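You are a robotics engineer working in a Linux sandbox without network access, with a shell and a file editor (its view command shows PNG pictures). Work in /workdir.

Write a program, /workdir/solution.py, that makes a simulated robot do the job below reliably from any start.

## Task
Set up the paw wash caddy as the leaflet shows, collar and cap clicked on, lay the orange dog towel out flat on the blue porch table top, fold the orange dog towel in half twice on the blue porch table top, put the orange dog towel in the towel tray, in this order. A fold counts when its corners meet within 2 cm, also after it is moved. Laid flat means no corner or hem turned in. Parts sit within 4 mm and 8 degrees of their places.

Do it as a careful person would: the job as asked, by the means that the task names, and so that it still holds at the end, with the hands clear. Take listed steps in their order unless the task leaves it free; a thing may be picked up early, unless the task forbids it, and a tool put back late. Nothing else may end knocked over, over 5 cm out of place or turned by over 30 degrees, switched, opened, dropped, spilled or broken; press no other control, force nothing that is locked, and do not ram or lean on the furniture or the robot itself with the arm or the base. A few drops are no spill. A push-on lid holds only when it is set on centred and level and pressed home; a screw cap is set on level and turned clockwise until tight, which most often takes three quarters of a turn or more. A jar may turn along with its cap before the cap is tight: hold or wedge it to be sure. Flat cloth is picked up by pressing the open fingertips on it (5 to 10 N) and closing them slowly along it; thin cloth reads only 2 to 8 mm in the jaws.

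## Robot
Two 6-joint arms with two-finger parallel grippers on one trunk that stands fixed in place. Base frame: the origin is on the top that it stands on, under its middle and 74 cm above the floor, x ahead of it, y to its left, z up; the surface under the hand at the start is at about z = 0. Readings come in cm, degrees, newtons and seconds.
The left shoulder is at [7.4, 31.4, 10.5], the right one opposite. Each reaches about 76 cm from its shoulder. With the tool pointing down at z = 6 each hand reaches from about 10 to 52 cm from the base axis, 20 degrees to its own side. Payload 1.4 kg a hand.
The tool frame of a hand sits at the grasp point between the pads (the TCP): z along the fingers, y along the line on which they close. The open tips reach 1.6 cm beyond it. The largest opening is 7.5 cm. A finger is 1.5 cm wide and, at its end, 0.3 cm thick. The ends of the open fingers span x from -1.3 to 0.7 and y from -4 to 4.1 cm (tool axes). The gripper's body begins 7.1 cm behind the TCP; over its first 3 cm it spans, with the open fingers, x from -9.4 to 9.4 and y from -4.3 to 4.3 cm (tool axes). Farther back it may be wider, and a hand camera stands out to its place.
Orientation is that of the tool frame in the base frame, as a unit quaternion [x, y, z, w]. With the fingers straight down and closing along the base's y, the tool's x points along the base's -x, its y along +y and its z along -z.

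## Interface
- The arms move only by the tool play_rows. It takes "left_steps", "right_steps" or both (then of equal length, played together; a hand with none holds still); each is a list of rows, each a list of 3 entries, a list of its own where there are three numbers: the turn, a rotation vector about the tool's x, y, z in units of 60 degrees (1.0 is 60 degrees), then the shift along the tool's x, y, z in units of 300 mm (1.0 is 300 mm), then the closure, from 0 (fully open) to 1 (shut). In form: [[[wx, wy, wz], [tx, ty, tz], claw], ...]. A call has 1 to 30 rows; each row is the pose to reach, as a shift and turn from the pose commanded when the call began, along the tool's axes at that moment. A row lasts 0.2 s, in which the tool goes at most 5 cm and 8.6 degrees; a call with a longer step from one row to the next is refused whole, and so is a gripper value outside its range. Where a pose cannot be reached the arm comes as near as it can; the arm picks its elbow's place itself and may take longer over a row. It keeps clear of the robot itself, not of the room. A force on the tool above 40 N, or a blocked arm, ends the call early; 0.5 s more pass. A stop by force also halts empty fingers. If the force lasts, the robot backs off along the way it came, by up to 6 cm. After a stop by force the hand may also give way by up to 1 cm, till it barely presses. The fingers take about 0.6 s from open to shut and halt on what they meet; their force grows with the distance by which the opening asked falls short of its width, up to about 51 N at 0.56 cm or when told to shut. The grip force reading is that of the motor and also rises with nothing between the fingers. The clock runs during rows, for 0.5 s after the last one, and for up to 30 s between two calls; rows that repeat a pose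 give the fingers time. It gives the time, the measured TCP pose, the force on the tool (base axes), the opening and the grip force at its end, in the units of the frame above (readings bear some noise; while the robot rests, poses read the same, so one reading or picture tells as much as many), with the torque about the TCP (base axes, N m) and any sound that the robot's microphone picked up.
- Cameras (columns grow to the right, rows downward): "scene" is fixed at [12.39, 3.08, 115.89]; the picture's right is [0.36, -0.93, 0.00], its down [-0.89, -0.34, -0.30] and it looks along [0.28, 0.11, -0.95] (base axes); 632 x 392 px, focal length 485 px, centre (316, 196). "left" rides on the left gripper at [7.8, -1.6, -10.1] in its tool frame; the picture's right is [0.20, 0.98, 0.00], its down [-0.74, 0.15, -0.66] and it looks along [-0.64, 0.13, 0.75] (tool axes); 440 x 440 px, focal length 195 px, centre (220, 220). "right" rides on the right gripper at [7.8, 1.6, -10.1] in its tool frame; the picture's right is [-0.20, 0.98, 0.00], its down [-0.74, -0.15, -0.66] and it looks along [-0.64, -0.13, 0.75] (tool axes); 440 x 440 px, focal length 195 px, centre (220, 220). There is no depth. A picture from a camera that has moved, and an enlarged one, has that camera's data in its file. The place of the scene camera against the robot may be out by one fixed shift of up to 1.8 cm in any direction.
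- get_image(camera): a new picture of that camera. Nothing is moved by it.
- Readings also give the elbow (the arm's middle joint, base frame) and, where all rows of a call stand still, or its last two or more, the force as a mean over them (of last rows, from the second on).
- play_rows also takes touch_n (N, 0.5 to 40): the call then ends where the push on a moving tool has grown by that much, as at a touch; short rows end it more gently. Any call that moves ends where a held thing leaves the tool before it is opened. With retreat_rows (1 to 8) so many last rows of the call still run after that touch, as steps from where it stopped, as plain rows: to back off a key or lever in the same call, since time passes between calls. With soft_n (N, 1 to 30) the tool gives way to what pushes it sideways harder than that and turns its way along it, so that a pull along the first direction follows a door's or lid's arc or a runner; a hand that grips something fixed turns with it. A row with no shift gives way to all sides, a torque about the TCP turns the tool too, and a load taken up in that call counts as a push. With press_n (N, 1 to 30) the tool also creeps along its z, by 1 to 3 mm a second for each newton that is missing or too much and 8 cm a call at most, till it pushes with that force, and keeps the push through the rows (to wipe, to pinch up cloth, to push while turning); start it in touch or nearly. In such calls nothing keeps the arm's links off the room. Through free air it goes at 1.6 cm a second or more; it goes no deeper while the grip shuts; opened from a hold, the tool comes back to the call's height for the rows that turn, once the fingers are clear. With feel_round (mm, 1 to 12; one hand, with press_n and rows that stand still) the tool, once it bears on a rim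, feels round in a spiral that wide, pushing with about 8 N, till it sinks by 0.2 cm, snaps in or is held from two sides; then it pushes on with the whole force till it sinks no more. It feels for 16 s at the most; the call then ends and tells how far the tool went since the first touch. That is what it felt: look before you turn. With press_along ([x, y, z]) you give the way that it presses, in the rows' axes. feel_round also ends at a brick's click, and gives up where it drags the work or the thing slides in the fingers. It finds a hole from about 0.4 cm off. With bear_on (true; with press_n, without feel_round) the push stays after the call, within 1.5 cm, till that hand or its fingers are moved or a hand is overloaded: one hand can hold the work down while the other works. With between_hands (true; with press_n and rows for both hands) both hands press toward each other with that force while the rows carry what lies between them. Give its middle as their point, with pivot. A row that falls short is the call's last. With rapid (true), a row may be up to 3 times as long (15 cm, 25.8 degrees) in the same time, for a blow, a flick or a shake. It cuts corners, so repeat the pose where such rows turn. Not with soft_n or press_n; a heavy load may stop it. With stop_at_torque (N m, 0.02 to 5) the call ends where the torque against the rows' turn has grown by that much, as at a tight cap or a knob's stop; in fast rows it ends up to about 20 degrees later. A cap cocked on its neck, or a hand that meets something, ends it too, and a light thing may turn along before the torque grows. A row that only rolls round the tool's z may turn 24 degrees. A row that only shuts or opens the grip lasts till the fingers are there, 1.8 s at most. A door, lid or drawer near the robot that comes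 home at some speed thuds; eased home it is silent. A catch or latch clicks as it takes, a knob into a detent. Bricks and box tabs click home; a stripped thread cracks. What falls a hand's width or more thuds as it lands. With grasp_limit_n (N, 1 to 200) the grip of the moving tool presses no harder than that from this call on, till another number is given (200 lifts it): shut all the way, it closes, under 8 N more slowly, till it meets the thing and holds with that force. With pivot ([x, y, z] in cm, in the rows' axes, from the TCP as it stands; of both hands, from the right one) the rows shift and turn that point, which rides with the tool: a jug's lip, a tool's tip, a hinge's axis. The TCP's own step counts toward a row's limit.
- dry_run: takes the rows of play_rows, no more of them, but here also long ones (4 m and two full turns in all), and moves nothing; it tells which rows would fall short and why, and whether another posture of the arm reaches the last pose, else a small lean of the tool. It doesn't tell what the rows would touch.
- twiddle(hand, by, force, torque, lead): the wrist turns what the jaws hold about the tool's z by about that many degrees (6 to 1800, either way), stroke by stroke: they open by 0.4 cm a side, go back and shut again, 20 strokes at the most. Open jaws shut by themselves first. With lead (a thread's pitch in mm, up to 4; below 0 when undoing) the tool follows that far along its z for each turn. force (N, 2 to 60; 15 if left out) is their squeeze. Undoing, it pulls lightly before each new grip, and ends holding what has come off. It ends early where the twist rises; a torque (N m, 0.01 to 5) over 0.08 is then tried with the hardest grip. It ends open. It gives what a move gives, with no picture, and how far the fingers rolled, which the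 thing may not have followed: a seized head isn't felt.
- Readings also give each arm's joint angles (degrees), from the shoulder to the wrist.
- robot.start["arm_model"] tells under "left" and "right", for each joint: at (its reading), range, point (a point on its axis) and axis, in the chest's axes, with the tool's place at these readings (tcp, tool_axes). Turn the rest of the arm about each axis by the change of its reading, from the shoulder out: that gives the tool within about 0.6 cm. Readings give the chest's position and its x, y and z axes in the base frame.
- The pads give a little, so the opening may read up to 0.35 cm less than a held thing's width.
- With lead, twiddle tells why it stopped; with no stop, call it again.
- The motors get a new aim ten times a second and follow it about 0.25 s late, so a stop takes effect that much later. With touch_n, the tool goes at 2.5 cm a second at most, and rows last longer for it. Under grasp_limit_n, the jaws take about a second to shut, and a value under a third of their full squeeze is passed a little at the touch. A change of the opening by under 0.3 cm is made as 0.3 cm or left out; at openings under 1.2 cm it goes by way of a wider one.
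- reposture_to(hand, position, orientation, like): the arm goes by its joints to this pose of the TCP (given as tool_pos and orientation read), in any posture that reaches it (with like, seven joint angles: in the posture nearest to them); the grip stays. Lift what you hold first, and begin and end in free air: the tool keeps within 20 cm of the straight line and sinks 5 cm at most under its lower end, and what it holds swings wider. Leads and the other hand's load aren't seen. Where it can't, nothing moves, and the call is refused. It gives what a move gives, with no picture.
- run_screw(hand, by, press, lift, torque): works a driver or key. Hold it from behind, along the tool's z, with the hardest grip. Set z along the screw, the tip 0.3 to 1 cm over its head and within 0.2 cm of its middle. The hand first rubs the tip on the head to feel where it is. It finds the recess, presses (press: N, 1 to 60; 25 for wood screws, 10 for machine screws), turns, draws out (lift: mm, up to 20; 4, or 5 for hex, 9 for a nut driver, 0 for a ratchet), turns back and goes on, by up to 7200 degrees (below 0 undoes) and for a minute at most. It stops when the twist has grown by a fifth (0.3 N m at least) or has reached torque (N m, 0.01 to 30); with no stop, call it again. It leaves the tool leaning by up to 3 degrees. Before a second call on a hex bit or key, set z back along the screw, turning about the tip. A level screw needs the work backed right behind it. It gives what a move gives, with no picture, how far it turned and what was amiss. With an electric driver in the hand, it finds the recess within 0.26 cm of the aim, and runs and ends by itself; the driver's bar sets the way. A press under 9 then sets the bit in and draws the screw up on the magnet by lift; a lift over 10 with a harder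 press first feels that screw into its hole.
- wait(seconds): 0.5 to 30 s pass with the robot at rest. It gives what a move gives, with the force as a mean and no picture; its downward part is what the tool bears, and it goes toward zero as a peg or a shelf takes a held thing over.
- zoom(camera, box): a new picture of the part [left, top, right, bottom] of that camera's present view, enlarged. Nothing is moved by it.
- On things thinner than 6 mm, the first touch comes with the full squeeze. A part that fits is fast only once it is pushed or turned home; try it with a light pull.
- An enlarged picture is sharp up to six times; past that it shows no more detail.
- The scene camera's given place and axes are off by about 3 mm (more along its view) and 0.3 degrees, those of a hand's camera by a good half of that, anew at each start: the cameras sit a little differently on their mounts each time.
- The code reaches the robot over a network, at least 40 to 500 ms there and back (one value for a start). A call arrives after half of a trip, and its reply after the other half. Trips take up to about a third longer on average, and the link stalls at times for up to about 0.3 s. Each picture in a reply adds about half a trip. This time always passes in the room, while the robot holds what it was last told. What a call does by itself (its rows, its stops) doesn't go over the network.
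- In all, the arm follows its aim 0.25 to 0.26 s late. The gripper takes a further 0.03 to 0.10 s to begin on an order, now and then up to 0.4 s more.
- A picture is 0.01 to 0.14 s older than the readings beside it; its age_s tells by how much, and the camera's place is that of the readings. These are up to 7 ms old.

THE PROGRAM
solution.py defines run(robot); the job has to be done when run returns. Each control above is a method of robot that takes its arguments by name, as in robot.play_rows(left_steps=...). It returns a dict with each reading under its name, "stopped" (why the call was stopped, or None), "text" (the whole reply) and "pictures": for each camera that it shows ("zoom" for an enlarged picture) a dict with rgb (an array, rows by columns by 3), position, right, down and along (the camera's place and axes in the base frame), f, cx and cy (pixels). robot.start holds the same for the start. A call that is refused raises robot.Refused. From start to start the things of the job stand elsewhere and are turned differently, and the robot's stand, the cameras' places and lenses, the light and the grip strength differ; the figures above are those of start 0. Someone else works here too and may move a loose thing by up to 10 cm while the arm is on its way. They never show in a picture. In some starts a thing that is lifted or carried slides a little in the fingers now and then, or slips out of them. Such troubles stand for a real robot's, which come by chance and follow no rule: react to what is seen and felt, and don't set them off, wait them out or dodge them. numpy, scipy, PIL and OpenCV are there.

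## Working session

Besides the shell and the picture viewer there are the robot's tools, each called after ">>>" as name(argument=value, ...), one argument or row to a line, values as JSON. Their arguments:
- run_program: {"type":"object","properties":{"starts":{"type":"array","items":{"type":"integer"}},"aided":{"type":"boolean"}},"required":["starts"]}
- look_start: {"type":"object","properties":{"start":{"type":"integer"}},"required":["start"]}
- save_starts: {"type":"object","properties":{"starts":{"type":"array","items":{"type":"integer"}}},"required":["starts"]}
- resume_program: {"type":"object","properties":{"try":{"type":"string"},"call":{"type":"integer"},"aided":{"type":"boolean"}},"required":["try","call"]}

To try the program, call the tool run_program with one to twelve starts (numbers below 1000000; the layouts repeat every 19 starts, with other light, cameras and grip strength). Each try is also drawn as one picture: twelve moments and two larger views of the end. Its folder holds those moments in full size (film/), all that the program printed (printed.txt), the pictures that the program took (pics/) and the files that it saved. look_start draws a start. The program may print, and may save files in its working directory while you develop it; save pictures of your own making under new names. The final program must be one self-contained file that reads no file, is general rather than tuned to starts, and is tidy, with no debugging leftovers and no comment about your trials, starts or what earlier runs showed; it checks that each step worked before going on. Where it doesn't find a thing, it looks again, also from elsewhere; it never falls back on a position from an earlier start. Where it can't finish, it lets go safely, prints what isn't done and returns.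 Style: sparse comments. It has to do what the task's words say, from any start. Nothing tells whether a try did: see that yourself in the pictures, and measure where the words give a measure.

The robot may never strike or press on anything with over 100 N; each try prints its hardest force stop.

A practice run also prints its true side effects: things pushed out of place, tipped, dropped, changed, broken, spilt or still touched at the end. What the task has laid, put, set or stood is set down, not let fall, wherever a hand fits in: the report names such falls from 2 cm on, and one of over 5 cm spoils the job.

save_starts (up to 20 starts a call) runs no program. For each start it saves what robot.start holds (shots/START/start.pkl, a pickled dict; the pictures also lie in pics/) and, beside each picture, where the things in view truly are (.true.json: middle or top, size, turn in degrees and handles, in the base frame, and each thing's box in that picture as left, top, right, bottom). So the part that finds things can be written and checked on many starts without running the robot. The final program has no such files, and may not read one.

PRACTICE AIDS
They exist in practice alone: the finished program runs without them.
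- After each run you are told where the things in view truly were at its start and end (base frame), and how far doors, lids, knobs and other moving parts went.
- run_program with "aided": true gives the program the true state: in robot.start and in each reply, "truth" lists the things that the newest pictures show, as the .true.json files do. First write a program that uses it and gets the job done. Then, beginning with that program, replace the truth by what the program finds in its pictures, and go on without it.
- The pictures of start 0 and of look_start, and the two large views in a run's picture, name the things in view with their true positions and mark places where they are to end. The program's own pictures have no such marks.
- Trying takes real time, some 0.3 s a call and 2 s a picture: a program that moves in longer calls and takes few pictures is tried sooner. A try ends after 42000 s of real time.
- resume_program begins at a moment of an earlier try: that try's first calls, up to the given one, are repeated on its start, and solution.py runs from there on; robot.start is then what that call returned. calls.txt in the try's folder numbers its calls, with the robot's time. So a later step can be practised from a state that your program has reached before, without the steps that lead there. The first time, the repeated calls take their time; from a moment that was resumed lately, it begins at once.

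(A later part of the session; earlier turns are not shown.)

```bash
cd /workdir && cat src/p_cloth.py src/q_spread.py
```

```text
SPAN = 4.0
TOWEL_AREA = grid((20, 56), (-26, 22), 6, 2.0)


class Draper(Fitter):
    """Moves that handle cloth."""
    dice = np.random.default_rng(0)

    def tip(self, arm):
        T = arm.pose()
        return T[:3, 3] - tip_pose(np.zeros(3), T[:3, :3])[:3, 3]

    def leaning(self, arm, p, R, near=None):
        """The pose with the tips at p that leans out from the turn R no more than its reach needs."""
        axis = np.cross(toward(arm.bearing(p)), UP)
        for lean in range(0, 100, 2):
            T = tip_pose(p, about(axis, lean) @ R)
            if arm.ik(T, near, margin=6) is not None:
                return T
        raise Failed(f'the {arm.side} hand cannot reach {np.round(p)}')

    def stances(self, arm, p, across, tilt, slack=20):
        """Turns of the hand for a pinch at p whose jaws close along `across`, best first: (rating, R)."""
        out = []
        for off in range(-slack, slack + 1, 10):
            for yaw in heading(across) + off + vec(90, -90):
                for pitch in (0, 8, -8, 16, -16, 24, 32, 38) if abs(wrap(yaw - arm.bearing(p))) < 115 else ():
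                    R = about(np.cross(UP, toward(heading(across) + off)), tilt) @ hand_pose(p, yaw, pitch)[:3, :3]
                    q = arm.ik(tip_pose(p * [1, 1, 0], R), margin=8)
                    high = None if q is None else arm.ik(tip_pose(vec(p[0], p[1], 4), R), q, margin=4)
                    if high is not None:
                        room = self.clear(arm, [q], 4.0, ['towel'])
                        out.append((min(room, 1.5) - 3 * max(0, 0.5 - room) - 0.02 * abs(off) - 0.008 * abs(pitch)
                                    - 0.002 * abs(q[5]), R))
        return sorted(out, key=lambda o: -o[0])

    @staticmethod
    def finger_pose(grasp, z, opening):
        """grasp: (point, turn, way). One fingertip is over that point; the other lies that way, not under the top."""
        p, R, way = grasp
        jaw = R[:, 1] * np.sign(R[:, 1] @ way) * opening
        return tip_pose(vec(p[0], p[1], max(z, -jaw[2])) + jaw / 2, R)

    def hover(self, grasps, span, z):
        for arm, (p, R, way) in grasps.items():
            self.travel(arm, arm.ik(self.leaning(arm, vec(p[0], p[1], 9) + way * span / 2, R)), 1 - span / OPEN)
        self.carry({arm: [self.finger_pose(grasp, z, span)] for arm, grasp in grasps.items()}, 2.0)

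    def press_on(self, poses, force):
        self.glide({arm: [T] for arm, T in poses.items()}, 0.7)
        push = {arm: arm.strain(arm.q, self.tip(arm), -force * UP) for arm in poses}
        self.play({arm: [arm.aim + t * push[arm] for t in (0.3, 0.6, 1)] for arm in poses})

    def pinch(self, grasps, span=SPAN, force=8.0, top=0.3, dip=8.0, least=0.22):
        """Presses one fingertip of each hand on the cloth and sweeps the other up to it, tilting the hand by dip
        on the way. Gives the points pressed."""
        self.press_on({arm: self.finger_pose(grasp, top - 0.1, span) for arm, grasp in grasps.items()}, force)
        pressed = {arm: self.tip(arm) - R[:, 1] * np.sign(R[:, 1] @ way) * span / 2 for arm, (_, R, way) in grasps.items()}
        dbg('pressed', *[np.r_[pressed[a] - grasps[a][0], a.force[2]] for a in grasps])  #DBG
        steps, sweep = np.linspace(0, 1, 9), {}
        for arm, (p, R, way) in grasps.items():
            q = [arm.ik(self.finger_pose((p, about(square_to(way), dip * t) @ R, way), top, max(span * (1 - t), 0.5)), arm.q, -3)
                 for t in steps]
            if any(x is None for x in q):
                raise Failed(f'the {arm.side} hand cannot reach the towel')
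            sweep[arm] = [arm.aim + x - q[0] for x in q[1:] + 3 * q[-1:]]
        self.play(sweep, {arm: 1 - span * (1 - steps[1:]) / OPEN for arm in grasps})
        dbg('shut', *[np.r_[self.tip(a) - grasps[a][0], a.opening, _STATE['reply'][a.side + '_gripper_force']] for a in grasps])  #DBG
        self.play({arm: [arm.q + t * (arm.aim - arm.q) for t in (0.5, 0, 0)] for arm in grasps}, {arm: 1 for arm in grasps})
        dbg('grip', *[a.opening for a in grasps])  #DBG
        if min(arm.opening for arm in grasps) < least:
            self.let_go({arm: grasp[2] for arm, grasp in grasps.items()}, span)
            raise Failed('the fingers missed the towel')
        return pressed

    def snap(self, name, arms):  #DBG
        for arm in arms:  #DBG
            dbg_img(name + '_' + arm.side, self.look(arm, self.tip(arm), 4.5).rgb)  #DBG

    @staticmethod
    def has_cloth(arm):
        return arm.claw > 0.95 and arm.opening > 0.1

    def carry(self, routes, speed=2.5):
        """Moves the hands through their lists of poses, also on after a layer has slid out of a pinch."""
        first = next(iter(routes))
        holding = [arm for arm in routes if self.has_cloth(arm)]
        for attempt in range(3):
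            P = np.array([T[:3, 3] for T in [first.pose()] + routes[first]])
            stopped = self.glide(routes, speed)['stopped']
            if not all(self.has_cloth(arm) for arm in holding):
                raise Failed('the towel slipped out of the fingers')
            if not stopped:
                return
            if 'left the tool' not in stopped:
                break
            far = np.linalg.norm(P - first.pose()[:3, 3], axis=1)
            leg = np.argmin(far[:-1] + far[1:] - np.linalg.norm(np.diff(P, axis=0), axis=1))
            routes = {arm: poses[leg:] for arm, poses in routes.items()}
        raise Failed(f'a hand was stopped: {stopped}')

    def glide(self, routes, speed, openings=None):
        """Moves the hands together through their lists of poses. openings: of the jaws, row by row."""
        for arm in routes:
            if not arm.synced:
                self.sync(arm)
        paths, last = {arm: [] for arm in routes}, {arm: arm.q for arm in routes}
        for goals in zip(*routes.values()):
            legs = {arm: (arm.pose(last[arm]), T) for arm, T in zip(routes, goals)}
            n = int(max(max(far / speed, angle / 5) for far, angle in (gap(*leg) for leg in legs.values()))) + 1
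            for arm, leg in legs.items():
                for t in np.arange(1, n + 1) / n:
                    last[arm] = self.line(arm, [blend(*leg, t)], 99, last[arm])[-1]
                    paths[arm].append(last[arm])
        aims = {arm: [arm.aim] + self.lead(arm, path) for arm, path in paths.items()}
        rows = {arm: [] for arm in routes}
        for k in range(1, len(aims[arm])):
            n = int(max(max(far / 4.8, angle / 8) for far, angle in
                        (gap(arm.chain(q[k - 1])[0], arm.chain(q[k])[0]) for arm, q in aims.items()))) + 1
            for arm, q in aims.items():
                rows[arm] += [q[k - 1] + (q[k] - q[k - 1]) * t / n for t in range(1, n + 1)]
        if openings is None:
            return self.play(rows)
        return self.play({arm: r + r[-1:] * (len(openings) - len(r)) for arm, r in rows.items()},
                         {arm: 1 - openings / OPEN for arm in rows})

    def lead_through(self, routes, turns, speed=2.5):
        """routes: {arm: points for the tips}; turns: {arm: how the hand is turned, if it can be}."""
        self.carry({arm: [self.leaning(arm, p, turns[arm]) for p in points] for arm, points in routes.items()}, speed)

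    def let_go(self, ways, span=SPAN):
        """Opens each hand by moving only the finger that lies its way from the other, and lifts it."""
        aside = {arm: [self.leaning(arm, self.tip(arm) + way * span / 2, arm.pose()[:3, :3])] for arm, way in ways.items()}
        self.glide(aside, span / 7.9, span * vec(0, 0.3, 0.55, 0.8, 1))
        self.lead_through({arm: [self.tip(arm) + z * UP for z in (3, 9)] for arm in ways},
                          {arm: arm.pose()[:3, :3] for arm in ways}, 2.0)

    def withdraw(self, arm):
        """Opens a hand where it is and lifts it."""
        if not arm.synced:
            self.sync(arm)
        if arm.opening < SPAN - 1:
            self.grip(arm, SPAN)
        if self.tip(arm)[2] < 7:
            self.follow(arm, [self.upward(arm, arm.q, arm.pose()[2, 3] + z) for z in (3, 6, 9)], 2.0)

    def free_hands(self):
        """Lays down what the hands still hold, well within the table, and lifts them."""
        holding = [arm for arm in self.arms if self.has_cloth(arm)]
        for arm in self.arms:
            if arm not in holding:
                self.withdraw(arm)
                if holding:
                    self.park([arm], TOWEL_AREA)
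        if not holding:
            return
        x = self.home[0] + (22 if np.mean([self.tip(arm)[0] for arm in holding]) < self.home[0] + 15 else 7)
        paths = {}
        for arm in holding:
            if not arm.synced:
                self.sync(arm)
            goal = vec(x, arm.out * np.clip(arm.out * self.tip(arm)[1], 13 if holding[1:] else 9, 14), 0)
            R = hand_pose(goal, arm.bearing(goal), 15)[:3, :3]
            paths[arm] = self.split(arm, [arm.ik(self.leaning(arm, goal + z * UP, R)) for z in (8, 1.5)], 2.0)
        self.play(paths)
        for arm in holding:
            self.withdraw(arm)

    def cloth_view(self, arm=None, at=None, pad=0.0):
        """Evidence in which whatever may hide the towel counts as unknown."""
        e = self.evidence(arm, at, pad)
        for name in self.marks if arm is None else ():
            top = self.outline(name)
            cv2.fillConvexPoly(e.free, cv2.convexHull(e.view.project(np.vstack([top, top * [1, 1, 0]])).astype(np.int32)), 0)
        e.free = np.maximum(e.free, cv2.dilate(e.maps['red'], np.ones((3, 3))) > 0.9)
        e.free[[0, -1]], e.free[:, [0, -1]] = 0, 0
        for name in self.filled:
            e.explain(PARTS[name], self.places[name])
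        return e

    def look_down_on(self, arm, p):
        over = p + 15 * UP - 3 * toward(arm.bearing(p))
        self.travel(arm, arm.ik(self.leaning(arm, over, hand_pose(p, arm.bearing(p), 0)[:3, :3])))

    def see_towel(self, layers=1, area=TOWEL_AREA):
        """The towel's outline, from the scene camera and, where that can't see it, from the hands."""
        self.free_hands()
        self.park(self.arms, area)
        e = self.cloth_view(None, area, 3)
        sheet = Sheet((10, 66), (-56, 56)).add(e, layers)
        if not sheet.sure.all() or sheet.area < 100:
            sheet.add(self.cloth_view(), layers)
        for arm in self.arms:
            doubt = sheet.rim[~sheet.sure & (arm.out * sheet.rim[:, 1] > 0)]
            if len(doubt) > 10 or sheet.area < 100:
                self.look_down_on(arm, doubt.mean(0) if sheet.area > 100 else vec(34, 22 * arm.out, 0))
                sheet.add(self.cloth_view(arm), layers)
                self.park([arm], area)
        dbg_sheet(self, sheet, e)  #DBG
        if sheet.area < 100:
            raise Failed('the towel was not found')
        return sheet
ALONG, ACROSS = vec(1, 0, 0), vec(0, 1, 0)
HANG = 30.0
THICK = 0.58
TILT = -1.5


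class Spreader(Draper):
    """Lays the towel out flat: again and again it is lifted by two corners, pulled taut and laid down."""

    def choose_place(self):
        """The middle of the flat towel's near hem: by the table's edge, between the caddy and the tray."""
        self.park(self.arms, TOWEL_AREA)
        X = grid((8, 34), (-20, 20), 0.25).reshape(161, -1, 3)
        t = sample(tints(self.look().rgb), self.cameras['scene'].at(self.survey.scene()).project(X)) - self.tables['scene']
        on_top = np.median(t[..., 1] - t[..., 0], 0) > -0.2
        self.edge = X[0, np.argmax(ndimage.minimum_filter1d(on_top, 9, origin=-4)), 0]
        between = (self.outline('caddy')[:, 1].min() + self.outline('tray')[:, 1].max()) / 2
        self.home = vec(np.clip(self.edge + 2.5, 20.5, 26), between, 0)
        dbg('edge', self.edge, self.home)  #DBG
        self.posts['towel'] = (37, 0, 32, 5.5)

    def lay_route(self, outward, margin, half):
        """Where the middle between the hands passes: first where the towel is pulled taut, then down to the top."""
        if outward:
            start = vec(max(24, self.home[0] + 1.5), self.home[1], 0)
            return [start + x * ALONG + z * UP for x, z in ((8, HANG - 1), (0, 27), (1, 21), (12, 11), (22, 3), (27.5, 0.9))]
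        start = self.home + 31 * ALONG
        end = self.home + margin * ALONG + max(0.0, half + 4 - LONG / 2) * ACROSS
        return [start + t * (end - start) + z * UP for t, z in ((0, HANG), (0.03, 22), (0.45, 11), (0.8, 3), (1, 0.9))]

    def apart(self, poses):
        """The least distance between the two arms with the hands at these poses."""
        postures = {arm: arm.ik(T, margin=0) for arm, T in poses.items()}
        (a, r), (b, s) = (join(self.hand(arm, q, SPAN), arm.links(q)) for arm, q in postures.items())
        return (np.linalg.norm(a[:, None] - b, axis=2) - r[:, None] - s).min()

    def can_lay(self, arm, R, outward):
        """Tells if the hand, turned by R, gets along the route and keeps clear of things at its end."""
        route = [c + arm.out * 18.5 * ACROSS for c in self.lay_route(outward, 3, 18.5)]
        if any(abs(wrap(heading(-R[:, 0]) - arm.bearing(p))) > 100 for p in route):
            return False
        try:
            path = [arm.ik(self.leaning(arm, p, R)) for p in route[:2] + route[-2:]]
        except Failed:
            return False
        return self.clear(arm, path, 2.0, ['towel']) > 0.3

    def hanging(self, stops, turns):
        """Poses for both hands. stops: (middle, half the distance of the hands, how far their line is still to turn)."""
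        return {arm: [self.leaning(arm, c + arm.out * h * toward(90 - a), about(UP, -a) @ turns[arm]) for c, h, a in stops]
                for arm in self.arms}

    def lift_route(self, tips, outward):
        """The stops from these two points of the towel up to where it is pulled taut."""
        middle, line = tips.mean(0), tips[0] - tips[1]
        half, swing = np.hypot(*line[:2]) / 2, 90 - heading(line)
        top = self.lay_route(outward, 0, half)[0]
        away = max(0.0, 27 - tips[:, 0].min()) * ALONG
        lifted = middle + away + (HANG - 6) * UP
        return ([(c, half, swing) for c in (middle + 4 * UP, middle + 0.7 * away + 14 * UP, lifted)]
                + [(lifted + t * (top - lifted), half, (1 - t) * swing) for t in (0.33, 0.67, 1)])

    def plan_lift(self, sheet, ends, whim):
        """Pinches at these two corners from which the towel can be laid, or None."""
        ends = sorted(ends, key=lambda p: -p[1])
        far, v = np.linalg.norm(ends[0] - ends[1]), unit(ends[0] - ends[1])
        outward = (sheet.middle - ends[0]) @ square_to(v) > 4 and far < LONG + 2
        grasps, turns = {}, {}
        for arm, tip in zip(self.arms, ends):
            options = []
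            for off in sorted((0, 20, -20, 45, -45, 70, -70), key=lambda a: abs(a) + 100 * whim * self.dice.normal()):
                way = toward(heading(arm.out * v) + off)
                p = sheet.pinch_spot(tip, way, SPAN, self.edge + 2)
                for rating, R in [] if p is None else self.stances(arm, p + SPAN / 2 * way, way, TILT, 0)[:4]:
                    level = hand_pose(p, heading(-R[:, 0]) + 90 - heading(v), 0)[:3, :3]
                    if self.can_lay(arm, level, outward):
                        options.append((rating - 0.012 * abs(off) - 0.3 * np.linalg.norm(p + SPAN / 2 * way - tip), (p, R, way), level))
                        break
                if options and max(o[0] for o in options) > 0.2 - 2 * whim:
                    break
            if not options or max(o[0] for o in options) < -2.5:
                return None
            _, grasps[arm], turns[arm] = max(options, key=lambda o: o[0])
        stops = self.lift_route(np.array([p for p, _, _ in grasps.values()]), outward)
        try:
            poses = self.hanging(stops + [(self.lay_route(outward, 5, 0)[-1], stops[0][1] + 1, 0)], turns)
        except Failed:
            return None
        if min(self.apart(dict(zip(poses, pair))) for pair in zip(*poses.values())) < 4.5:
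            return None
        return grasps, turns, outward

    def hang_and_lay(self, grasps, turns, outward, margin):
        """Gives how thick the cloth was in each hand."""
        left, right = self.arms
        self.hover(grasps, SPAN, 2.5)
        self.pinch(grasps)
        thickness = {arm: arm.opening for arm in self.arms}
        stops = self.lift_route(np.array([self.tip(left), self.tip(right)]), outward)
        top, half, swing = stops[-1][0], stops[0][1], stops[0][2]
        self.carry(self.hanging(stops, turns), 3.5)
        while half < 22:
            asked = half + 1.8
            self.carry(self.hanging([(top, asked, 0)], turns), 1.0)
            half = (self.tip(left) - self.tip(right))[1] / 2
            dbg('stretch', round(asked, 1), round(half, 1), left.force[1], right.force[1], left.opening, right.opening)  #DBG
            if half < asked - 0.8:
                break
        half = min(half - 0.5, 19) if outward else half - 0.5
        self.carry(self.hanging([(c, half, 0) for c in self.lay_route(outward, margin, half)[1:]], turns), 2.8)
        self.let_go({arm: about(UP, swing) @ grasps[arm][2] for arm in self.arms})
        return thickness

    def lies_ready(self, sheet):
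        if not sheet.is_flat():
            return False
        near = sheet.corners()[[0, 3]] - self.home - np.outer([1, -1], LONG / 2 * ACROSS)
        return -2 < near[:, 0].min() and near[:, 0].max() < 10 and np.ptp(near[:, 0]) < 4 and np.abs(near[:, 1]).max() < 2.8

    def fetch(self, sheet):
        """Lifts the towel by one corner and draws it out where both hands reach it."""
        options = []
        for (tip, _, _), arm, way in itertools.product(sheet.tips(), self.arms, map(toward, range(0, 360, 45))):
            p = sheet.pinch_spot(tip, way, SPAN, self.edge + 2)
            for rating, R in [] if p is None else self.stances(arm, p + SPAN / 2 * way, way, TILT, 0)[:1]:
                options.append((rating + 0.05 * np.linalg.norm(p - sheet.middle) - 0.3 * np.linalg.norm(p - tip), arm, (p, R, way)))
        if not options:
            raise Failed('the towel is out of reach')
        _, arm, grasp = max(options, key=lambda o: o[0])
        self.hover({arm: grasp}, SPAN, 2.5)
        self.pinch({arm: grasp})
        top = self.home + 26 * ALONG - 4 * arm.out * ACROSS + HANG * UP
        away = max(0.0, 27 - grasp[0][0]) * ALONG
        self.lead_through({arm: [grasp[0] + t * away + z * UP for t, z in ((0, 4), (0.7, 14), (1, HANG - 6))]}, {arm: grasp[1]}, 3.0)
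        self.lead_through({arm: [top]}, {arm: hand_pose(top, arm.bearing(top), 0)[:3, :3]}, 3.0)
        self.free_hands()

    def next_lift(self, sheet, shunned, whim):
        """Lifts the towel by the best two corners in reach. shunned: spots that did no good, each with its weight."""
        def blame(p):
            return sum(weight for spot, weight in shunned if np.linalg.norm(spot - p) < 5)

        pairs = [(rating + whim * self.dice.normal() - blame(p) - blame(q), sorted((p, q), key=lambda c: -c[1]))
                 for rating, p, q in sheet.pairs()]
        for rating, ends in sorted(pairs, key=lambda o: -o[0])[:10]:
            plan = self.plan_lift(sheet, ends, min(0.5, max(map(blame, ends))))
            dbg('pair', round(rating, 1), *ends, np.linalg.norm(ends[0] - ends[1]), plan and ('outward' if plan[2] else 'toward'))  #DBG
            if plan:
                owed = [blame(p) for p in ends]
                shunned += [(p, 0.3) for p in ends]
                thickness = self.hang_and_lay(*plan, 3 if rating > 6.5 else 5)
                shunned[:] = [(self.tip(arm) * [1, 1, 0] + arm.out * ACROSS, 0.7 * old + (0.9 if thickness[arm] > THICK else 0.25))
                              for arm, old in zip(self.arms, owed)]
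                return
        shunned.clear()
        self.fetch(sheet)

    def spread(self):
        shunned = []
        for attempt in range(30):
            try:
                sheet = self.see_towel()
                if self.lies_ready(sheet):
                    return sheet
                dbg_keep(self, 'spread')  #DBG
                self.next_lift(sheet, shunned, np.clip(0.12 * (attempt - 4), 0, 0.8))
            except Failed as why:
                print('Spreading the towel goes on after this:', why)
                dbg('FAILED', why)  #DBG
        raise Failed('the towel does not lie flat')
```

```bash
cd /workdir && cat src/r_fold.py src/s_run.py src/g_towel.py
```

```text
# By the number of layers: how far from the hem they are pinned, the opening, the hand's first and last tilt, the push,
# and the least that they read in the jaws.
SCOOPS = {1: (2.4, 3.5, 17, 17, 4, 0.2), 2: (3.0, 4.2, 8, 24, 6, 0.33), 4: (5.7, 7.0, 11, 22, 8, 0.9)}
# The second fold shifts the layers against each other; the first one allows for half of that.
STAGGER = 0.7
TAUT = 0.2
INSET, OVER = 4.5, (0.4, 0.9)
# The second fold's way, as distance from the far end and height: up over the strip, then down.
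RISE, FALL = [(33, 7.9), (26, 14.4), (18, 17.4), (12, 14.9)], [(7, 11.2), (3, 7.2), (1, 4.4)]
INTO_TRAY = [(16, 19), (10, 15), (5, 10), (1.5, 5.5), (0, 2.6)]
# By the number of layers: how far a hem may lie within the outline, and how far beyond the corner aimed at.
LEDGE, BEYOND = {2: 1.9, 4: 2.4}, {2: 1.4, 4: 1.8}
TRAY_AREA = grid((20, 56), (-48, -24), 6, 2.0)


class Folder(Spreader):
    """Folds the flat towel, near hem onto far hem and left end onto right end, and puts it away."""

    def sight_corner(self, arm, guess, a, b, layers, slack=2.5):
        """The corner whose hems run along about a and b, as a camera has it, or None."""
        size = vec(-8 - slack, 8 + slack)
        sheet = Sheet(guess[0] + size, guess[1] + size)
        sheet.red = ((sheet.X - guess) @ a > 0) & ((sheet.X - guess) @ b > 0)
        e = self.cloth_view(arm, guess + 2 * (a + b), 4 + slack)
        rim = sheet.add(e, layers).rim[sheet.sure]
        rim = rim[np.linalg.norm(rim - guess, axis=1) < slack]
        seen = sheet.corner(rim[np.argmin(rim @ (a + b))], a, b) if len(rim) else None
        dbg('corner', arm and arm.side, guess[:2], None if seen is None else (seen - guess)[:2], 'tip', arm and self.tip(arm))  #DBG
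        dbg_corner(e.view, sheet, seen, 0.3 * layers, arm)  #DBG
        return seen

    def refine(self, arm, guess, *how):
        seen = self.sight_corner(arm, guess, *how)
        return guess if seen is None else seen

    def over_hem(self, corners, inward, along, inset, layers):
        """Brings the open hands over a hem, beside its corners. Gives how they are turned."""
        depth, span, tilt = SCOOPS[layers][:3]
        grasps = {}
        for arm, c in corners.items():
            options = self.stances(arm, c + inset * along[arm], -inward, tilt)
            if not options:
                raise Failed(f'the {arm.side} hand cannot reach the hem')
            grasps[arm] = c + depth * inward + inset * along[arm], options[0][1], -inward
        self.hover(grasps, span, 2.5 if layers == 1 else 7)
        return {arm: R for arm, (_, R, _) in grasps.items()}

    def take_hem(self, corners, inward, along, inset, layers, turns):
        """Scoops up a hem beside its corners. Gives each hold as its distances from that hem and the next."""
        depth, span, first, last, force, least = SCOOPS[layers]
        for arm, c in corners.items():
            for camera in (arm, None):
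                corners[arm] = self.sight_corner(camera, c, inward, along[arm], layers)
                if corners[arm] is not None:
                    break
            else:
                raise Failed('the corner of the towel is not where it was')
        grasps = {arm: (c + depth * inward + inset * along[arm], turns[arm], -inward) for arm, c in corners.items()}
        self.carry({arm: [self.finger_pose(grasp, 1.5 + layers * LAYER, span)] for arm, grasp in grasps.items()}, 2.0)
        pressed = self.pinch(grasps, span, force, 0.3 * layers, last - first, least)
        holds = {arm: np.array([inward, along[arm]]) @ (pressed[arm] - corners[arm]) for arm in corners}
        dbg('holds', *holds.values())  #DBG
        self.snap('shut', corners)  #DBG
        dbg_state(self, 'shut', False)  #DBG
        return holds

    def drop_hem(self, arms, way, layers):
        """Lets a held hem fall that way; the fingers leave the cloth before the hand moves aside."""
        span, turns = min(OPEN, SCOOPS[layers][1] + 0.6), {arm: arm.pose()[:3, :3] for arm in arms}
        self.snap('down', arms)  #DBG
        dbg_state(self, 'down', False)  #DBG
        self.play({arm: [arm.aim] * 2 for arm in arms}, {arm: 1 - (0.8 + 0.4 * layers) / OPEN for arm in arms})
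        self.glide({arm: [self.leaning(arm, self.tip(arm) + d * way + z * UP, turns[arm]) for d, z in ((0.3, 0.7), (span / 2, 1.5))]
                    for arm in arms}, 0.8, span * vec(0.5, 0.7, 0.85, 1))
        self.lead_through({arm: [self.tip(arm) + z * UP for z in (3, 8)] for arm in arms}, turns, 2.0)

    def place_tips(self, goals, turns, speed=1.0):
        """Brings the tips to these points and makes up for what they fall short."""
        aims = dict(goals)
        for attempt in range(2):
            self.lead_through({arm: [p] for arm, p in aims.items()}, turns, speed)
            off = {arm: goals[arm] - self.tip(arm) for arm in goals}
            dbg('placed', *off.values())  #DBG
            if max(np.linalg.norm(d[:2]) for d in off.values()) < 0.3:
                break
            aims = {arm: aims[arm] + 0.6 * np.clip(off[arm], -1, 1) for arm in goals}

    @staticmethod
    def axes(C):
        """The ways from the near side to the far one, and from the right end to the left one."""
        v = unit(C[0] + C[1] - C[2] - C[3])
        return np.cross(v, UP), v

    def fold_across(self, C):
        """Lifts the near hem till the far one has slid within easy reach, and lays it on that. Gives the corners aimed at."""
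        left, right = self.arms
        u, v = self.axes(C)
        along = {arm: -arm.out * v for arm in self.arms}
        turns = self.over_hem({left: C[0], right: C[3]}, u, along, 2.4, 1)
        holds = self.take_hem({left: C[0], right: C[3]}, u, along, 2.4, 1, turns)
        half = (np.linalg.norm(C[0] - C[3]) - holds[left][1] - holds[right][1]) / 2 + TAUT
        middle = (self.tip(left) + self.tip(right)) / 2 * [1, 1, 0]
        anchor = self.home - 2 * ALONG
        stops = [middle + 3 * UP, anchor + 17.5 * UP, anchor + 13 * UP]
        self.lead_through({arm: [c + arm.out * half * v for c in stops] for arm in self.arms}, turns, 2.0)
        far = {arm: anchor + 16 * u + arm.out * LONG / 2 * v for arm in self.arms}

        def look(slack):
            for arm in self.arms:
                far[arm] = self.refine(arm, far[arm], -u, along[arm], 1, slack)

        def arc(arm, angle):
            """The tips' place on the way round the crease, from 90 degrees over it to 0 on the far hem."""
            a, b = holds[arm]
            radius, t = SHORT / 2 - a + 0.3, np.radians(angle)
            return (far[arm] + (radius * np.cos(t) - SHORT / 2) * u + (b - TAUT) * along[arm]
                    + (radius * np.sin(t) + 0.8) * UP - STAGGER * v + (0.2 - 0.4 * arm.out) * u)

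        look(6.0)
        self.lead_through({arm: [arc(arm, t) for t in (90, 75, 60, 45)] for arm in self.arms}, turns, 1.5)
        look(2.5)
        turns = {arm: about(v, SCOOPS[1][2] + 10) @ turns[arm] for arm in self.arms}
        self.lead_through({arm: [arc(arm, t) for t in (30, 15)] for arm in self.arms}, turns, 1.5)
        look(1.5)
        self.place_tips({arm: arc(arm, 0) + 0.3 * UP for arm in self.arms}, turns)
        self.drop_hem(self.arms, u, 1)
        return far[left], far[right] - STAGGER * v

    def fold_along(self, C):
        """Draws the strip to the left till the left hand reaches its right end, and lays the left end on that.
        Gives the corner aimed at."""
        arm = self.left
        u, v = self.axes(C)
        turns = self.over_hem({arm: C[1]}, -v, {arm: -u}, INSET, 2)
        a, b = self.take_hem({arm: C[1]}, -v, {arm: -u}, INSET, 2, turns)[arm]
        start, slide = self.tip(arm) * [1, 1, 0], max(2.5, -3 - C[2, 1])
        inward = min(0.0, self.outline('caddy')[:, 0].min() - 4.5 - C[1, 0]) * ALONG
        self.lead_through({arm: [start + 2 * v + 2 * UP, start + slide * v + inward + 3 * UP]}, turns, 2.0)
        guess = C[2] + slide * v
        end = self.sight_corner(None, guess, v, -u, 2, 6)
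        if end is None:
            self.look_down_on(self.right, guess)
            end = self.sight_corner(self.right, guess, v, -u, 2, 6)
            self.park([self.right], TOWEL_AREA)
        if end is None:
            raise Failed('the end of the towel is not where it was')
        dbg_state(self, 'drag', False)  #DBG
        line = (self.tip(arm) - end + b * u) * [1, 1, 0]
        dbg('a', a, 'a_eff', LONG + STAGGER - np.linalg.norm(line), 'b', b, arm.opening)  #DBG
        turns = {arm: about(UP, heading(line) - heading(v)) @ turns[arm]}
        u, v = np.cross(unit(line), UP), unit(line)

        def route(steps):
            return {arm: [end + (a + d - OVER[1]) * v - (b + OVER[0]) * u + h * UP for d, h in steps]}

        self.lead_through(route(RISE), turns, 2.0)
        end = self.refine(arm, end, v, -u, 2)
        turns = {arm: about(u, SCOOPS[2][2] + 10) @ turns[arm]}
        self.lead_through(route(FALL[:2]), turns, 1.5)
        end = self.refine(arm, end, v, -u, 2, 1.5)
        self.lead_through(route(FALL[2:]), turns, 1.5)
        self.place_tips({arm: route([(0, 1.9)])[arm][0]}, turns)
        self.drop_hem([arm], -v, 2)
        return [end]

    def stow(self, C):
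        """Takes the folded towel by its corners, turns it a quarter and lays it down into the tray."""
        arm = self.right
        if self.moved('tray'):
            self.fence_tray()
        u, v = self.axes(C)
        turns = self.over_hem({arm: C[2]}, v, {arm: -u}, 4.5, 4)
        a, b = self.take_hem({arm: C[2]}, v, {arm: -u}, 4.5, 4, turns)[arm]
        p, R = self.tip(arm) * [1, 1, 0], turns[arm]
        tray = self.place('tray')
        w = tray[:3, 0] * np.sign(tray[0, 0])
        swing = wrap(heading(w) - heading(v))
        goal = tray[:3, 3] * [1, 1, 0] + (a - LONG / 4) * w + (SHORT / 4 - b) * about(UP, swing) @ u
        here, there = p + 9 * v + 23 * UP, goal + 15 * w + 23 * UP
        self.lead_through({arm: [p + 0.5 * v + 5 * UP, p + 4 * v + 13 * UP, here]}, turns, 1.5)
        dbg_state(self, 'hang', False); dbg('opening', arm.opening); dbg_img('side', self.look(self.left).rgb)  #DBG
        self.carry({arm: [self.leaning(arm, here + t * (there - here), about(UP, t * swing) @ R) for t in (0.25, 0.5, 0.75, 1)]}, 2.0)
        self.lead_through({arm: [goal + d * w + h * UP for d, h in INTO_TRAY]}, {arm: about(UP, swing) @ R}, 1.2)
        dbg('opening', arm.opening)  #DBG
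        self.drop_hem([arm], -w, 4)

    def is_stowed(self):
        sheet = self.see_towel(4, TRAY_AREA)
        inside = np.abs(apply(inv(self.place('tray')), sheet.rim)[:, :2]) < Tray.half
        dbg('stowed?', inside.all(1).mean(), sheet.area, sheet.box()[:, :2].round(1).tolist())  #DBG
        return inside.all(1).mean() > 0.9 and sheet.area < 1.3 * LONG * SHORT / 4

    def is_true(self, sheet, aims, layers, leeway):
        """Tells if a fold came out true: no hem lies far within the outline, and none far beyond the corners aimed at."""
        if not sheet.is_folded(LONG * 2 / layers, SHORT / 2):
            return False
        beyond = max(np.linalg.norm(sheet.corners() - p, axis=1).min() for p in aims)
        dbg('true?', layers, *[min(sheet.corners() - p, key=np.linalg.norm)[:2] for p in aims], 'beyond', round(beyond, 2), 'ledge', round(sheet.ledge(), 2))  #DBG
        return beyond < BEYOND[layers] + leeway and sheet.ledge() < LEDGE[layers] + leeway

    def step(self, move, sheet, layers):
        """Makes a move on the folded towel, again if that was missed and the towel still lies as it did."""
        ledge = sheet.ledge()
        for attempt in range(4):
            try:
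                return move(sheet.corners())
            except Failed as why:
                print('Folding the towel goes on after this:', why)
                dbg('FAILED', why)  #DBG
            sheet = self.see_towel(layers)
            dbg_state(self, 'again')  #DBG
            if not sheet.is_folded(LONG * 2 / layers, SHORT / 2) or sheet.ledge() > max(ledge + 0.3, LEDGE[layers]):
                break
        raise Failed('the fold has come undone')

    def fold_and_stow(self, sheet, leeway):
        aims = self.fold_across(sheet.corners())
        sheet = self.see_towel(2)
        dbg_state(self, 'half'); dbg_keep(self, 'half')  #DBG
        if not self.is_true(sheet, aims, 2, leeway):
            raise Failed('the corners of the first fold do not meet')
        self.done.append(STEPS[2])
        aims = self.step(self.fold_along, sheet, 2)
        sheet = self.see_towel(4)
        dbg_state(self, 'quarter'); dbg_keep(self, 'quarter')  #DBG
        if not self.is_true(sheet, aims, 4, leeway):
            raise Failed('the corners of the second fold do not meet')
        self.done.append(STEPS[3])
        self.step(self.stow, sheet, 4)
        stowed = self.is_stowed()
        dbg_state(self, 'tray')  #DBG
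        if not stowed:
            raise Failed('the towel does not lie folded in the tray')
        self.done.append(STEPS[4])

    def put_towel_away(self):
        """Takes the towel through its steps; where one has not worked, it is laid flat again."""
        self.choose_place()
        for attempt in range(10):
            del self.done[1:]
            sheet = self.spread()
            self.done.append(STEPS[1])
            dbg_state(self, 'flat'); dbg_keep(self, 'flat')  #DBG
            try:
                return self.fold_and_stow(sheet, 0.15 * max(0, attempt - 3))
            except Failed as why:
                print('Folding the towel begins again after this:', why)
                dbg('FAILED', why)  #DBG
        raise Failed('the towel did not stay folded')
STEPS = ['setting up the caddy', 'laying the towel flat', 'the first fold', 'the second fold', 'putting the towel in the tray']


def give_up(worker):
    """Sets down whatever the hands still hold and lifts them clear."""
    try:
        if worker.holds():
            worker.set_down()
        worker.hold(None, None)
        worker.free_hands()
    except Failed as why:
        print('The hands could not be cleared:', why)


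def run(robot):
    worker = Folder(robot)
    try:
        worker.ready_left()
        worker.assemble()
        worker.done.append(STEPS[0])
        worker.ready_right()
        dbg_keep(worker, 'both')  #DBG
        worker.put_towel_away()
        print('Done:', ', '.join(worker.done))
    except Exception as why:
        print('Stopped:', why)
        import traceback; dbg('STOPPED', traceback.format_exc())  #DBG
        print('Not done:', ', '.join(step for step in STEPS if step not in worker.done))
        give_up(worker)
LONG, SHORT, LAYER = 41.4, 27.3, 0.6


def square_to(v):
    """The level direction a quarter turn to the left of v."""
    return np.cross(UP, v)


class Sheet:
    """The towel's outline from above, pieced together from views."""
    CELL = 0.15

    def __init__(self, xs, ys):
        self.X = np.stack(np.meshgrid(np.arange(*xs, self.CELL), np.arange(*ys, self.CELL), 0.0), -1)[:, :, 0]
        self.known = np.zeros(self.X.shape[:2], bool)
        self.red = self.known.copy()
        self.steps = np.zeros(self.known.shape, np.float32)

    def add(self, e, layers=1):
        """Fills in what this view shows of the cells that are still unknown."""
        uv = np.array([e.view.project(self.X + z * UP) for z in (0.1, LAYER * layers - 0.1)])
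        new = (sample(e.free, uv).min(0) > 0.99) & ((self.X - e.view.eye) @ e.view.T[:3, 2] > 2) & ~self.known
        self.red[new] = (sample(e.maps['red'], uv).min(0) > 0.5)[new]
        shade = np.log(sample(np.float32(e.view.rgb), uv[1]) + 6).mean(2)
        self.steps[new] = ndimage.gaussian_gradient_magnitude(shade, 2)[new] / self.CELL
        self.known |= new
        mask = cv2.morphologyEx(self.red.astype(np.uint8), cv2.MORPH_CLOSE, np.ones((5, 5)))
        contours = cv2.findContours(mask, cv2.RETR_EXTERNAL, cv2.CHAIN_APPROX_NONE)[0]
        rim = max(contours, key=cv2.contourArea, default=np.zeros((1, 1, 2), np.int32))
        mask = cv2.drawContours(0 * mask, [rim], -1, 1, -1)
        self.area = mask.sum() * self.CELL ** 2
        self.middle = self.X[mask > 0].mean(0)
        self.depth = cv2.distanceTransform(mask, cv2.DIST_L2, 5) * self.CELL
        cells = rim[::-1, 0, 1], rim[::-1, 0, 0]
        self.rim = self.X[cells]
        self.sure = ndimage.binary_erosion(self.known, iterations=3)[cells]
        return self

    def at(self, cells, P):
        return sample(cells, (P - self.X[0, 0])[..., :2] / self.CELL)

    def depth_at(self, P):
        return self.at(self.depth, P)

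    def roughness(self, tip):
        """How strongly the edges of other layers show near a corner."""
        P = tip + grid((-5, 5), (-5, 5), 0.25)
        return np.percentile(np.r_[0, self.at(self.steps, P)[self.depth_at(P) > 0.9]], 95)

    def along_rim(self, ahead):
        s = np.r_[0, np.cumsum(np.linalg.norm(self.rim - np.roll(self.rim, -1, 0), axis=1))]
        return np.stack([np.interp(s[:-1] + ahead, s[:-1], c, period=s[-1] + 1e-6) for c in self.rim.T], 1)

    def tips(self):
        """The outline's outward corners: (point, angle, whether its sides are in plain view)."""
        a, b = (unit(self.along_rim(s) - self.rim) for s in (3.0, -3.0))
        angle = np.degrees(np.arctan2(np.cross(a, b)[:, 2], (a * b).sum(1))) % 360
        sharpest = angle == ndimage.minimum_filter1d(angle, 35, mode='wrap')
        plain = ndimage.minimum_filter1d(self.sure, 15, mode='wrap')
        found = []
        for k in np.flatnonzero(sharpest & (angle < 140)):
            if all(np.linalg.norm(self.rim[k] - p) > 2 for p, _, _ in found):
                found.append((self.rim[k], angle[k], plain[k]))
        return found

    def hem(self, start, way, near, far, slack):
        """Fits a straight piece of the outline near the line from `start` along `way`: a point and a direction."""
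        P = self.rim[self.sure] - start
        s, off = P @ way, P @ square_to(way)
        tangent = unit(self.along_rim(0.6) - self.along_rim(-0.6))[self.sure]
        on = (s > near) & (s < far) & (np.abs(off) < slack) & (np.abs(tangent @ way) > 0.85)
        if on.sum() * self.CELL < 1.0:
            return None
        s, off = s[on], off[on]
        line = vec(np.median(off), 0)
        for spread in (0.5, 0.25, 0.15):
            w = 1 / (1 + ((off - line[0] - line[1] * s) / spread) ** 2)
            A = np.c_[np.ones(len(s)), s]
            line = np.linalg.solve(A.T @ (A * w[:, None]) + np.diag([0, 8.0]), A.T @ (w * off))
        return start + line[0] * square_to(way), unit(way + line[1] * square_to(way))

    def corner(self, guess, a, b, slack=1.8, reach=6.0):
        """Where the two hems meet that run from about `guess` along a and b, or None."""
        for slack in (slack, 0.7):
            hems = [self.hem(guess, way, 0.6, reach, slack) for way in (a, b)]
            if hems[0] is None or hems[1] is None:
                return None
            (p, a), (q, b) = hems
            guess = p + a * np.cross(q - p, b)[2] / np.cross(a, b)[2]
        return guess

    def box(self):
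        """The least rectangle round the outline: its corners (near left, far left, far right, near right)."""
        P = cv2.boxPoints(cv2.minAreaRect(self.rim[:, :2].astype(np.float32)))
        P = np.c_[P, np.zeros(4)][np.argsort(-np.arctan2(*(P - P.mean(0)).T[::-1]))]
        ahead = [unit(P[(k + 1) % 4] - P[k])[0] for k in range(4)]
        return np.roll(P, -np.argmax(ahead), 0)

    def corners(self):
        """The box's corners, each set where its own two hems meet, or None if one of them is missing."""
        P = self.box()
        C = [self.corner(P[k], unit(P[k - 1] - P[k]), unit(P[k - 3] - P[k]), 2.5) for k in range(4)]
        return None if any(c is None for c in C) else np.array(C)

    def is_flat(self):
        """Tells if the outline is that of the whole towel, with no corner or hem turned in."""
        C = self.corners()
        if C is None:
            return False
        lengths = np.sort(np.linalg.norm(C - np.roll(C, 1, 0), axis=1)) - [SHORT, SHORT, LONG, LONG]
        blunt = np.linalg.norm(self.rim - C[:, None], axis=2).min(1).max()
        dent = np.max(np.min([(self.rim - C[k]) @ square_to(unit(C[k - 1] - C[k])) for k in range(4)], 0))
        dbg('flat?', C[:, :2].round(1).tolist(), lengths, round(blunt, 2), round(dent, 2), round(self.area / LONG / SHORT, 3))  #DBG
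        return lengths.min() > -1.7 and lengths.max() < 2 and blunt < 0.8 and dent < 1.5 and self.area > 0.96 * LONG * SHORT

    def ledge(self):
        """How far within the outline the hems of upper layers lie."""
        return np.sort(np.r_[np.zeros(30), self.depth[self.steps > 0.35]])[-30]

    def is_folded(self, long, short):
        """Tells if the outline is a rectangle of about this size, its long sides from left to right."""
        C = self.corners()
        if C is None:
            return False
        more = np.linalg.norm(C - np.roll(C, 1, 0), axis=1) - [long, short, long, short]
        dbg('folded?', C[:, :2].round(1).tolist(), more, round(self.area / long / short, 3), 'ledge', round(self.ledge(), 1))  #DBG
        return more.min() > -2.5 and (more < [2.2, 1.6, 2.2, 1.6]).all() and self.area > 0.88 * long * short

    def pairs(self):
        """Pairs of corners to lift the towel by, rated: far apart is good, the ends of a long hem are best."""
        tips = [(p, np.interp(angle, [20, 40, 70, 80, 102, 112, 135], [0.4, 0.7, 0.8, 1, 1, 0.6, 0.1]) * (1 if plain else 0.6)
                 * np.interp(self.roughness(p), [0.2, 0.6], [1, 0.7])) for p, angle, plain in self.tips()]
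        edges = np.float32((self.depth < 1.5) | ndimage.maximum_filter(self.steps > 0.35, 17))
        out = []
        for (p, a), (q, b) in itertools.combinations(tips, 2):
            far = np.linalg.norm(p - q)
            edge = self.at(edges, p + np.linspace(0.1, 0.9, 20)[:, None] * (q - p)).mean()
            hem = np.interp(far - LONG, [-10, -1.2, 0.8, 3], [0, 1, 1, 0]) * a * b * np.interp(edge, [0.5, 0.95], [0.15, 1])
            if far > 14:
                out.append((far / 10 + (a + b) / 2 + 3 * hem, p, q))
        return out

    def pinch_spot(self, tip, way, span, edge):
        """The point nearest to a corner for one fingertip such that the other, `span` along `way`, is on cloth too."""
        P = tip + grid((-8, 8), (-8, 8), 0.25)
        P = P[(self.depth_at(P + span * way) > 0.9) & (self.depth_at(P) > 1.5) & (self.depth_at(P + span / 2 * way) > 1.3)
              & (P[:, 0] + min(0, span * way[0]) > edge)]
        return P[np.linalg.norm(P + span / 2 * way - tip, axis=1).argmin()] if len(P) else None
```

```bash
cd /workdir && cat src/dbg.py; cat /tmp/exp.py; cat tools/build.py; cat tools/q.sh tools/l.sh; nproc; free -g; ls runs | tail -30
```

```text
import pickle, os, json, time as _time
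_LOG = open('log.txt', 'w')
_STATE = {'n': 0, 'truth': {}, 't0': _time.time(), 'time': 0}
np.set_printoptions(suppress=True, linewidth=200, precision=2)


def dbg(*a):
    print(f"[{_STATE['n']} t={_STATE['time']:.0f} r={_time.time()-_STATE['t0']:.0f}]", *a, file=_LOG, flush=True)


def dbg_call(body, name, args, reply):
    _STATE['n'] += 1
    _STATE['time'] = reply.get('time', _STATE['time'])
    for t in reply.get('truth', []) or []:
        _STATE['truth'][t['name']] = t
    _STATE['reply'] = reply
    if 'left_moment' in reply:
        _STATE.setdefault('trace', []).append((_STATE['n'], name, [(a.aim.copy(), a.q.copy(), a.force.copy(), np.array(reply[a.side + '_moment']), a.opening) for a in body.arms]))
    known = ('stopped', 'text', 'time', 'truth', 'pictures', 'taken', 'chest position', 'chest axes')
    known += ('stops so far',)
    extra = {k: v for k, v in reply.items() if k not in known and not k.startswith(('left_', 'right_')) and 'joints allow' not in k and 'times; it has' not in k}
    if reply.get('stopped') or extra:
        dbg('   reply', name, reply.get('stopped'), extra)


def truth(name):
    for k, t in _STATE['truth'].items():
        if name in k:
            return t


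def dbg_img(name, img):
    cv2.imwrite(f"d{_STATE['n']:04d}_{name}.jpg", np.ascontiguousarray(img[..., ::-1]), [cv2.IMWRITE_JPEG_QUALITY, 88])


def dbg_save(name, obj):
    pickle.dump(obj, open(f"d{_STATE['n']:04d}_{name}.pkl", 'wb'))


def _register():
    import sys, types
    m = types.ModuleType('<run_path>')
    m.__dict__.update({k: v for k, v in globals().items() if isinstance(v, type)})
    sys.modules['<run_path>'] = m


def dbg_keep(w, name):
    _register()
    robot, w.robot = w.robot, None
    pickle.dump((w, _STATE['n'], _STATE['truth']), open(f"ck_{name}_{_STATE['n']}.pkl", 'wb'))
    w.robot = robot


def dbg_resume(robot, path, cls=None):
    _register()
    w, _STATE['n'], _STATE['truth'] = pickle.load(open('/workdir/runs/' + path, 'rb'))
    w.robot = robot
    if hasattr(w.survey, 'caddies'):
        w.survey.places = w.survey.__dict__.pop('caddies')
        w.marks, w.index = {'caddy': Caddy(w.filled), 'tray': Tray()}, {'caddy': len(w.survey.places) - 1}
    if cls:
        w.__class__ = cls
    return w


def dbg_part(name, view, items):
    im = np.ascontiguousarray(view.rgb).copy()
    for part, T in items:
        P = (part.edges if hasattr(part, 'edges') else part.outline)(apply(inv(T), view.eye))[0]
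        for u in view.project(apply(T, P)):
            cv2.circle(im, (int(round(u[0] * 4)), int(round(u[1] * 4))), 3, (255, 255, 0), -1, cv2.LINE_AA, 2)
    dbg_img(name, im)


def tilt(T):
    return np.degrees(turn_of(T[:3, :3]))[:2] if abs(T[2, 2]) < 0 else np.degrees(np.arcsin(T[:2, 2]))


def dbg_off(w, name, T):
    t, c = truth({'balm': 'balm stick'}.get(name, name)), truth('caddy')
    if t is None or c is None:
        return None
    return apply(inv(w.caddy), apply(T, PARTS[name].height / 2 * UP)) - (np.array(t['centre']) - np.array(c['centre']) * [1, 1, 0])


def dbg_towel(w, name='', box=None):
    v = w.look(None, box if box is not None else grid((18, 60), (-26, 22), 6, 2.0), 0)
    dbg_img('towel_' + name, v.rgb)
    t = truth('dog towel')
    if t:
        c = np.array(t['own_corners'])
        dbg('towel', name, c.tolist(), 'open', t['lies_open'], 'top', t['top_z'], 'sides', np.linalg.norm(c - np.roll(c, 1, 0), axis=1))
    return v


def dbg_corners():
    return np.array(truth('dog towel')['own_corners']) * [1, 1, 0] + [.35, .4, 0]


AREA = np.array([(x, y, 2.0) for x in range(22, 59, 6) for y in range(-26, 23, 6)])


def dbg_sheet(w, s, e):
    X = s.X[::2, ::2][int(26/.3):int(90/.3), int(3/.3):int(50/.3)]
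    im = np.ascontiguousarray(sample(e.view.rgb, e.view.project(X + 0.3 * UP)))
    px = lambda p: tuple(((p - X[0, 0])[:2] / .3).round().astype(int).tolist())
    for p, k in zip(s.rim[::3], s.sure[::3]):
        if not k:
            cv2.circle(im, px(p), 1, (0, 0, 255), -1)
    for p, a, pl in s.tips():
        cv2.circle(im, px(p), 3, (0, 255, 0), 1)
    dbg_img('sheet', im.transpose(1, 0, 2)[::-1, ::-1])
    t = truth('dog towel')
    if t:
        dbg('towel', np.array(t['own_corners']).tolist(), 'open', t['lies_open'], 'top', t['top_z'])


def dbg_auto(robot, cls):
    import glob
    best = []
    for f in glob.glob('/workdir/runs/*/ck_*.pkl'):
        n = f[:-4].split('_')[-1]
        try:
            times = dict(l.split()[:2] for l in open(os.path.dirname(f) + '/calls.txt') if l[0].isdigit())
            best.append((round(abs(float(times[n]) - robot.start['time']), 1), -os.path.getmtime(f), f))
        except Exception:
            pass
    d, _, f = min(best)
    w = dbg_resume(robot, f[len('/workdir/runs/'):], cls)
    _STATE['from'] = os.path.basename(f).split('_')[1]
    dbg('resumed', f[len('/workdir/runs/'):], d)
    return w


def dbg_state(w, name, pic=True):
    if pic:
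        dbg_img('towel_' + name, w.look(None, grid((20, 54), (-46, 38), 6, 2.0) if name.startswith('tray') else grid((20, 46), (-24, 36), 6, 2.0), 0).rgb)
    t = truth('dog towel')
    if t:
        c = np.array(t['own_corners'])
        dbg('TOWEL', name, c.tolist(), 'top', t['top_z'])
        if name[:4] in ('half', 'quar', 'tray'):
            d = c[:, :2]
            dbg('   A-B', d[0] - d[1], 'D-C', d[3] - d[2], *(('B-C', d[1] - d[2], 'A-D', d[0] - d[3], 'max', np.linalg.norm(d[:, None] - d, axis=2).max().round(2)) if name[:4] != 'half' else ()))


def dbg_corner(view, sheet, seen, z, arm):
    im = np.ascontiguousarray(view.rgb).copy()
    for u in view.project(sheet.rim[sheet.sure][::2] + z * UP):
        cv2.circle(im, (int(u[0]), int(u[1])), 1, (255, 255, 0), -1)
    if seen is not None:
        u = view.project(seen + z * UP)
        cv2.circle(im, (int(u[0]), int(u[1])), 6, (0, 255, 0), 1)
    dbg_img('corner_' + (arm.side if arm else 'scene'), im)
def run(robot):
    w=dbg_auto(robot,Folder)
    w.recover()
    name=w.loose()[0]
    w.take(name,False); w.put(name)
import sys,glob,os
os.chdir('/workdir')
final='final' in sys.argv
extra=[a for a in sys.argv[1:] if a.endswith('.py')]
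files=sorted(glob.glob('src/[a-z]_*.py'))
if not final: files.insert(1,'src/dbg.py')
out=[]
for f in files+extra:
    t=open(f).read().strip('\n')
    if final: t='\n'.join(l for l in t.split('\n') if '#DBG' not in l)
    out.append(t)
src='\n\n\n'.join(out)+'\n'
compile(src,'solution.py','exec')
open('solution.py' if 'lib' not in sys.argv else 'tools/sol.py','w').write(src.replace("open('log.txt', 'w')","sys.stdout").replace('import pickle, os','import sys, pickle, os') if 'lib' in sys.argv else src)
print(len(src.split('\n')),'lines')
#!/bin/bash
# q.sh N: short summary of the last N runs + montage
cd /workdir; date; F=""
for R in $(ls runs | tail -$1); do echo "== $R"; grep -hE "${2:-PARAMS|grip|a_eff|A-B|FAILED|reply|TOWEL quarter|folded}" runs/$R/log.txt | sed 's/^\[[^]]*\] *//' | cut -c1-200; F="$F $(ls runs/$R/d*.jpg | grep -E "${3:-shut|down|towel_quarter}")"; done
python3 tools/mont.py v/a.png ${4:-6} ${5:-0.5} $F
#!/bin/bash
# usage: l.sh run [pattern-to-drop]  -> compact log
cd /workdir; grep -v -E "${2:-travel|sight }" runs/$1/log.txt | sed -E 's/  +/ /g; s/\[ /[/g; s/ \]/]/g; s/([0-9]\.[0-9][0-9])[0-9]+/\1/g; s/ t=[0-9]+ r=[0-9]+//' | cut -c1-180
2
               total        used        free      shared  buff/cache   available
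Mem:               3           0           3           0           0           3
Swap:              0           0           0
046_start46
047_start46
048_start46
049_start46
049_start47
049_start48
050_start46
051_start46
052_start46
053_start46
054_start46
055_start50
056_start50
057_start50
058_start50
059_start41
060_start41
061_start49
062_start100
062_start101
062_start102
062_start103
062_start104
062_start105
062_start106
062_start107
062_start108
062_start109
062_start110
062_start111
```

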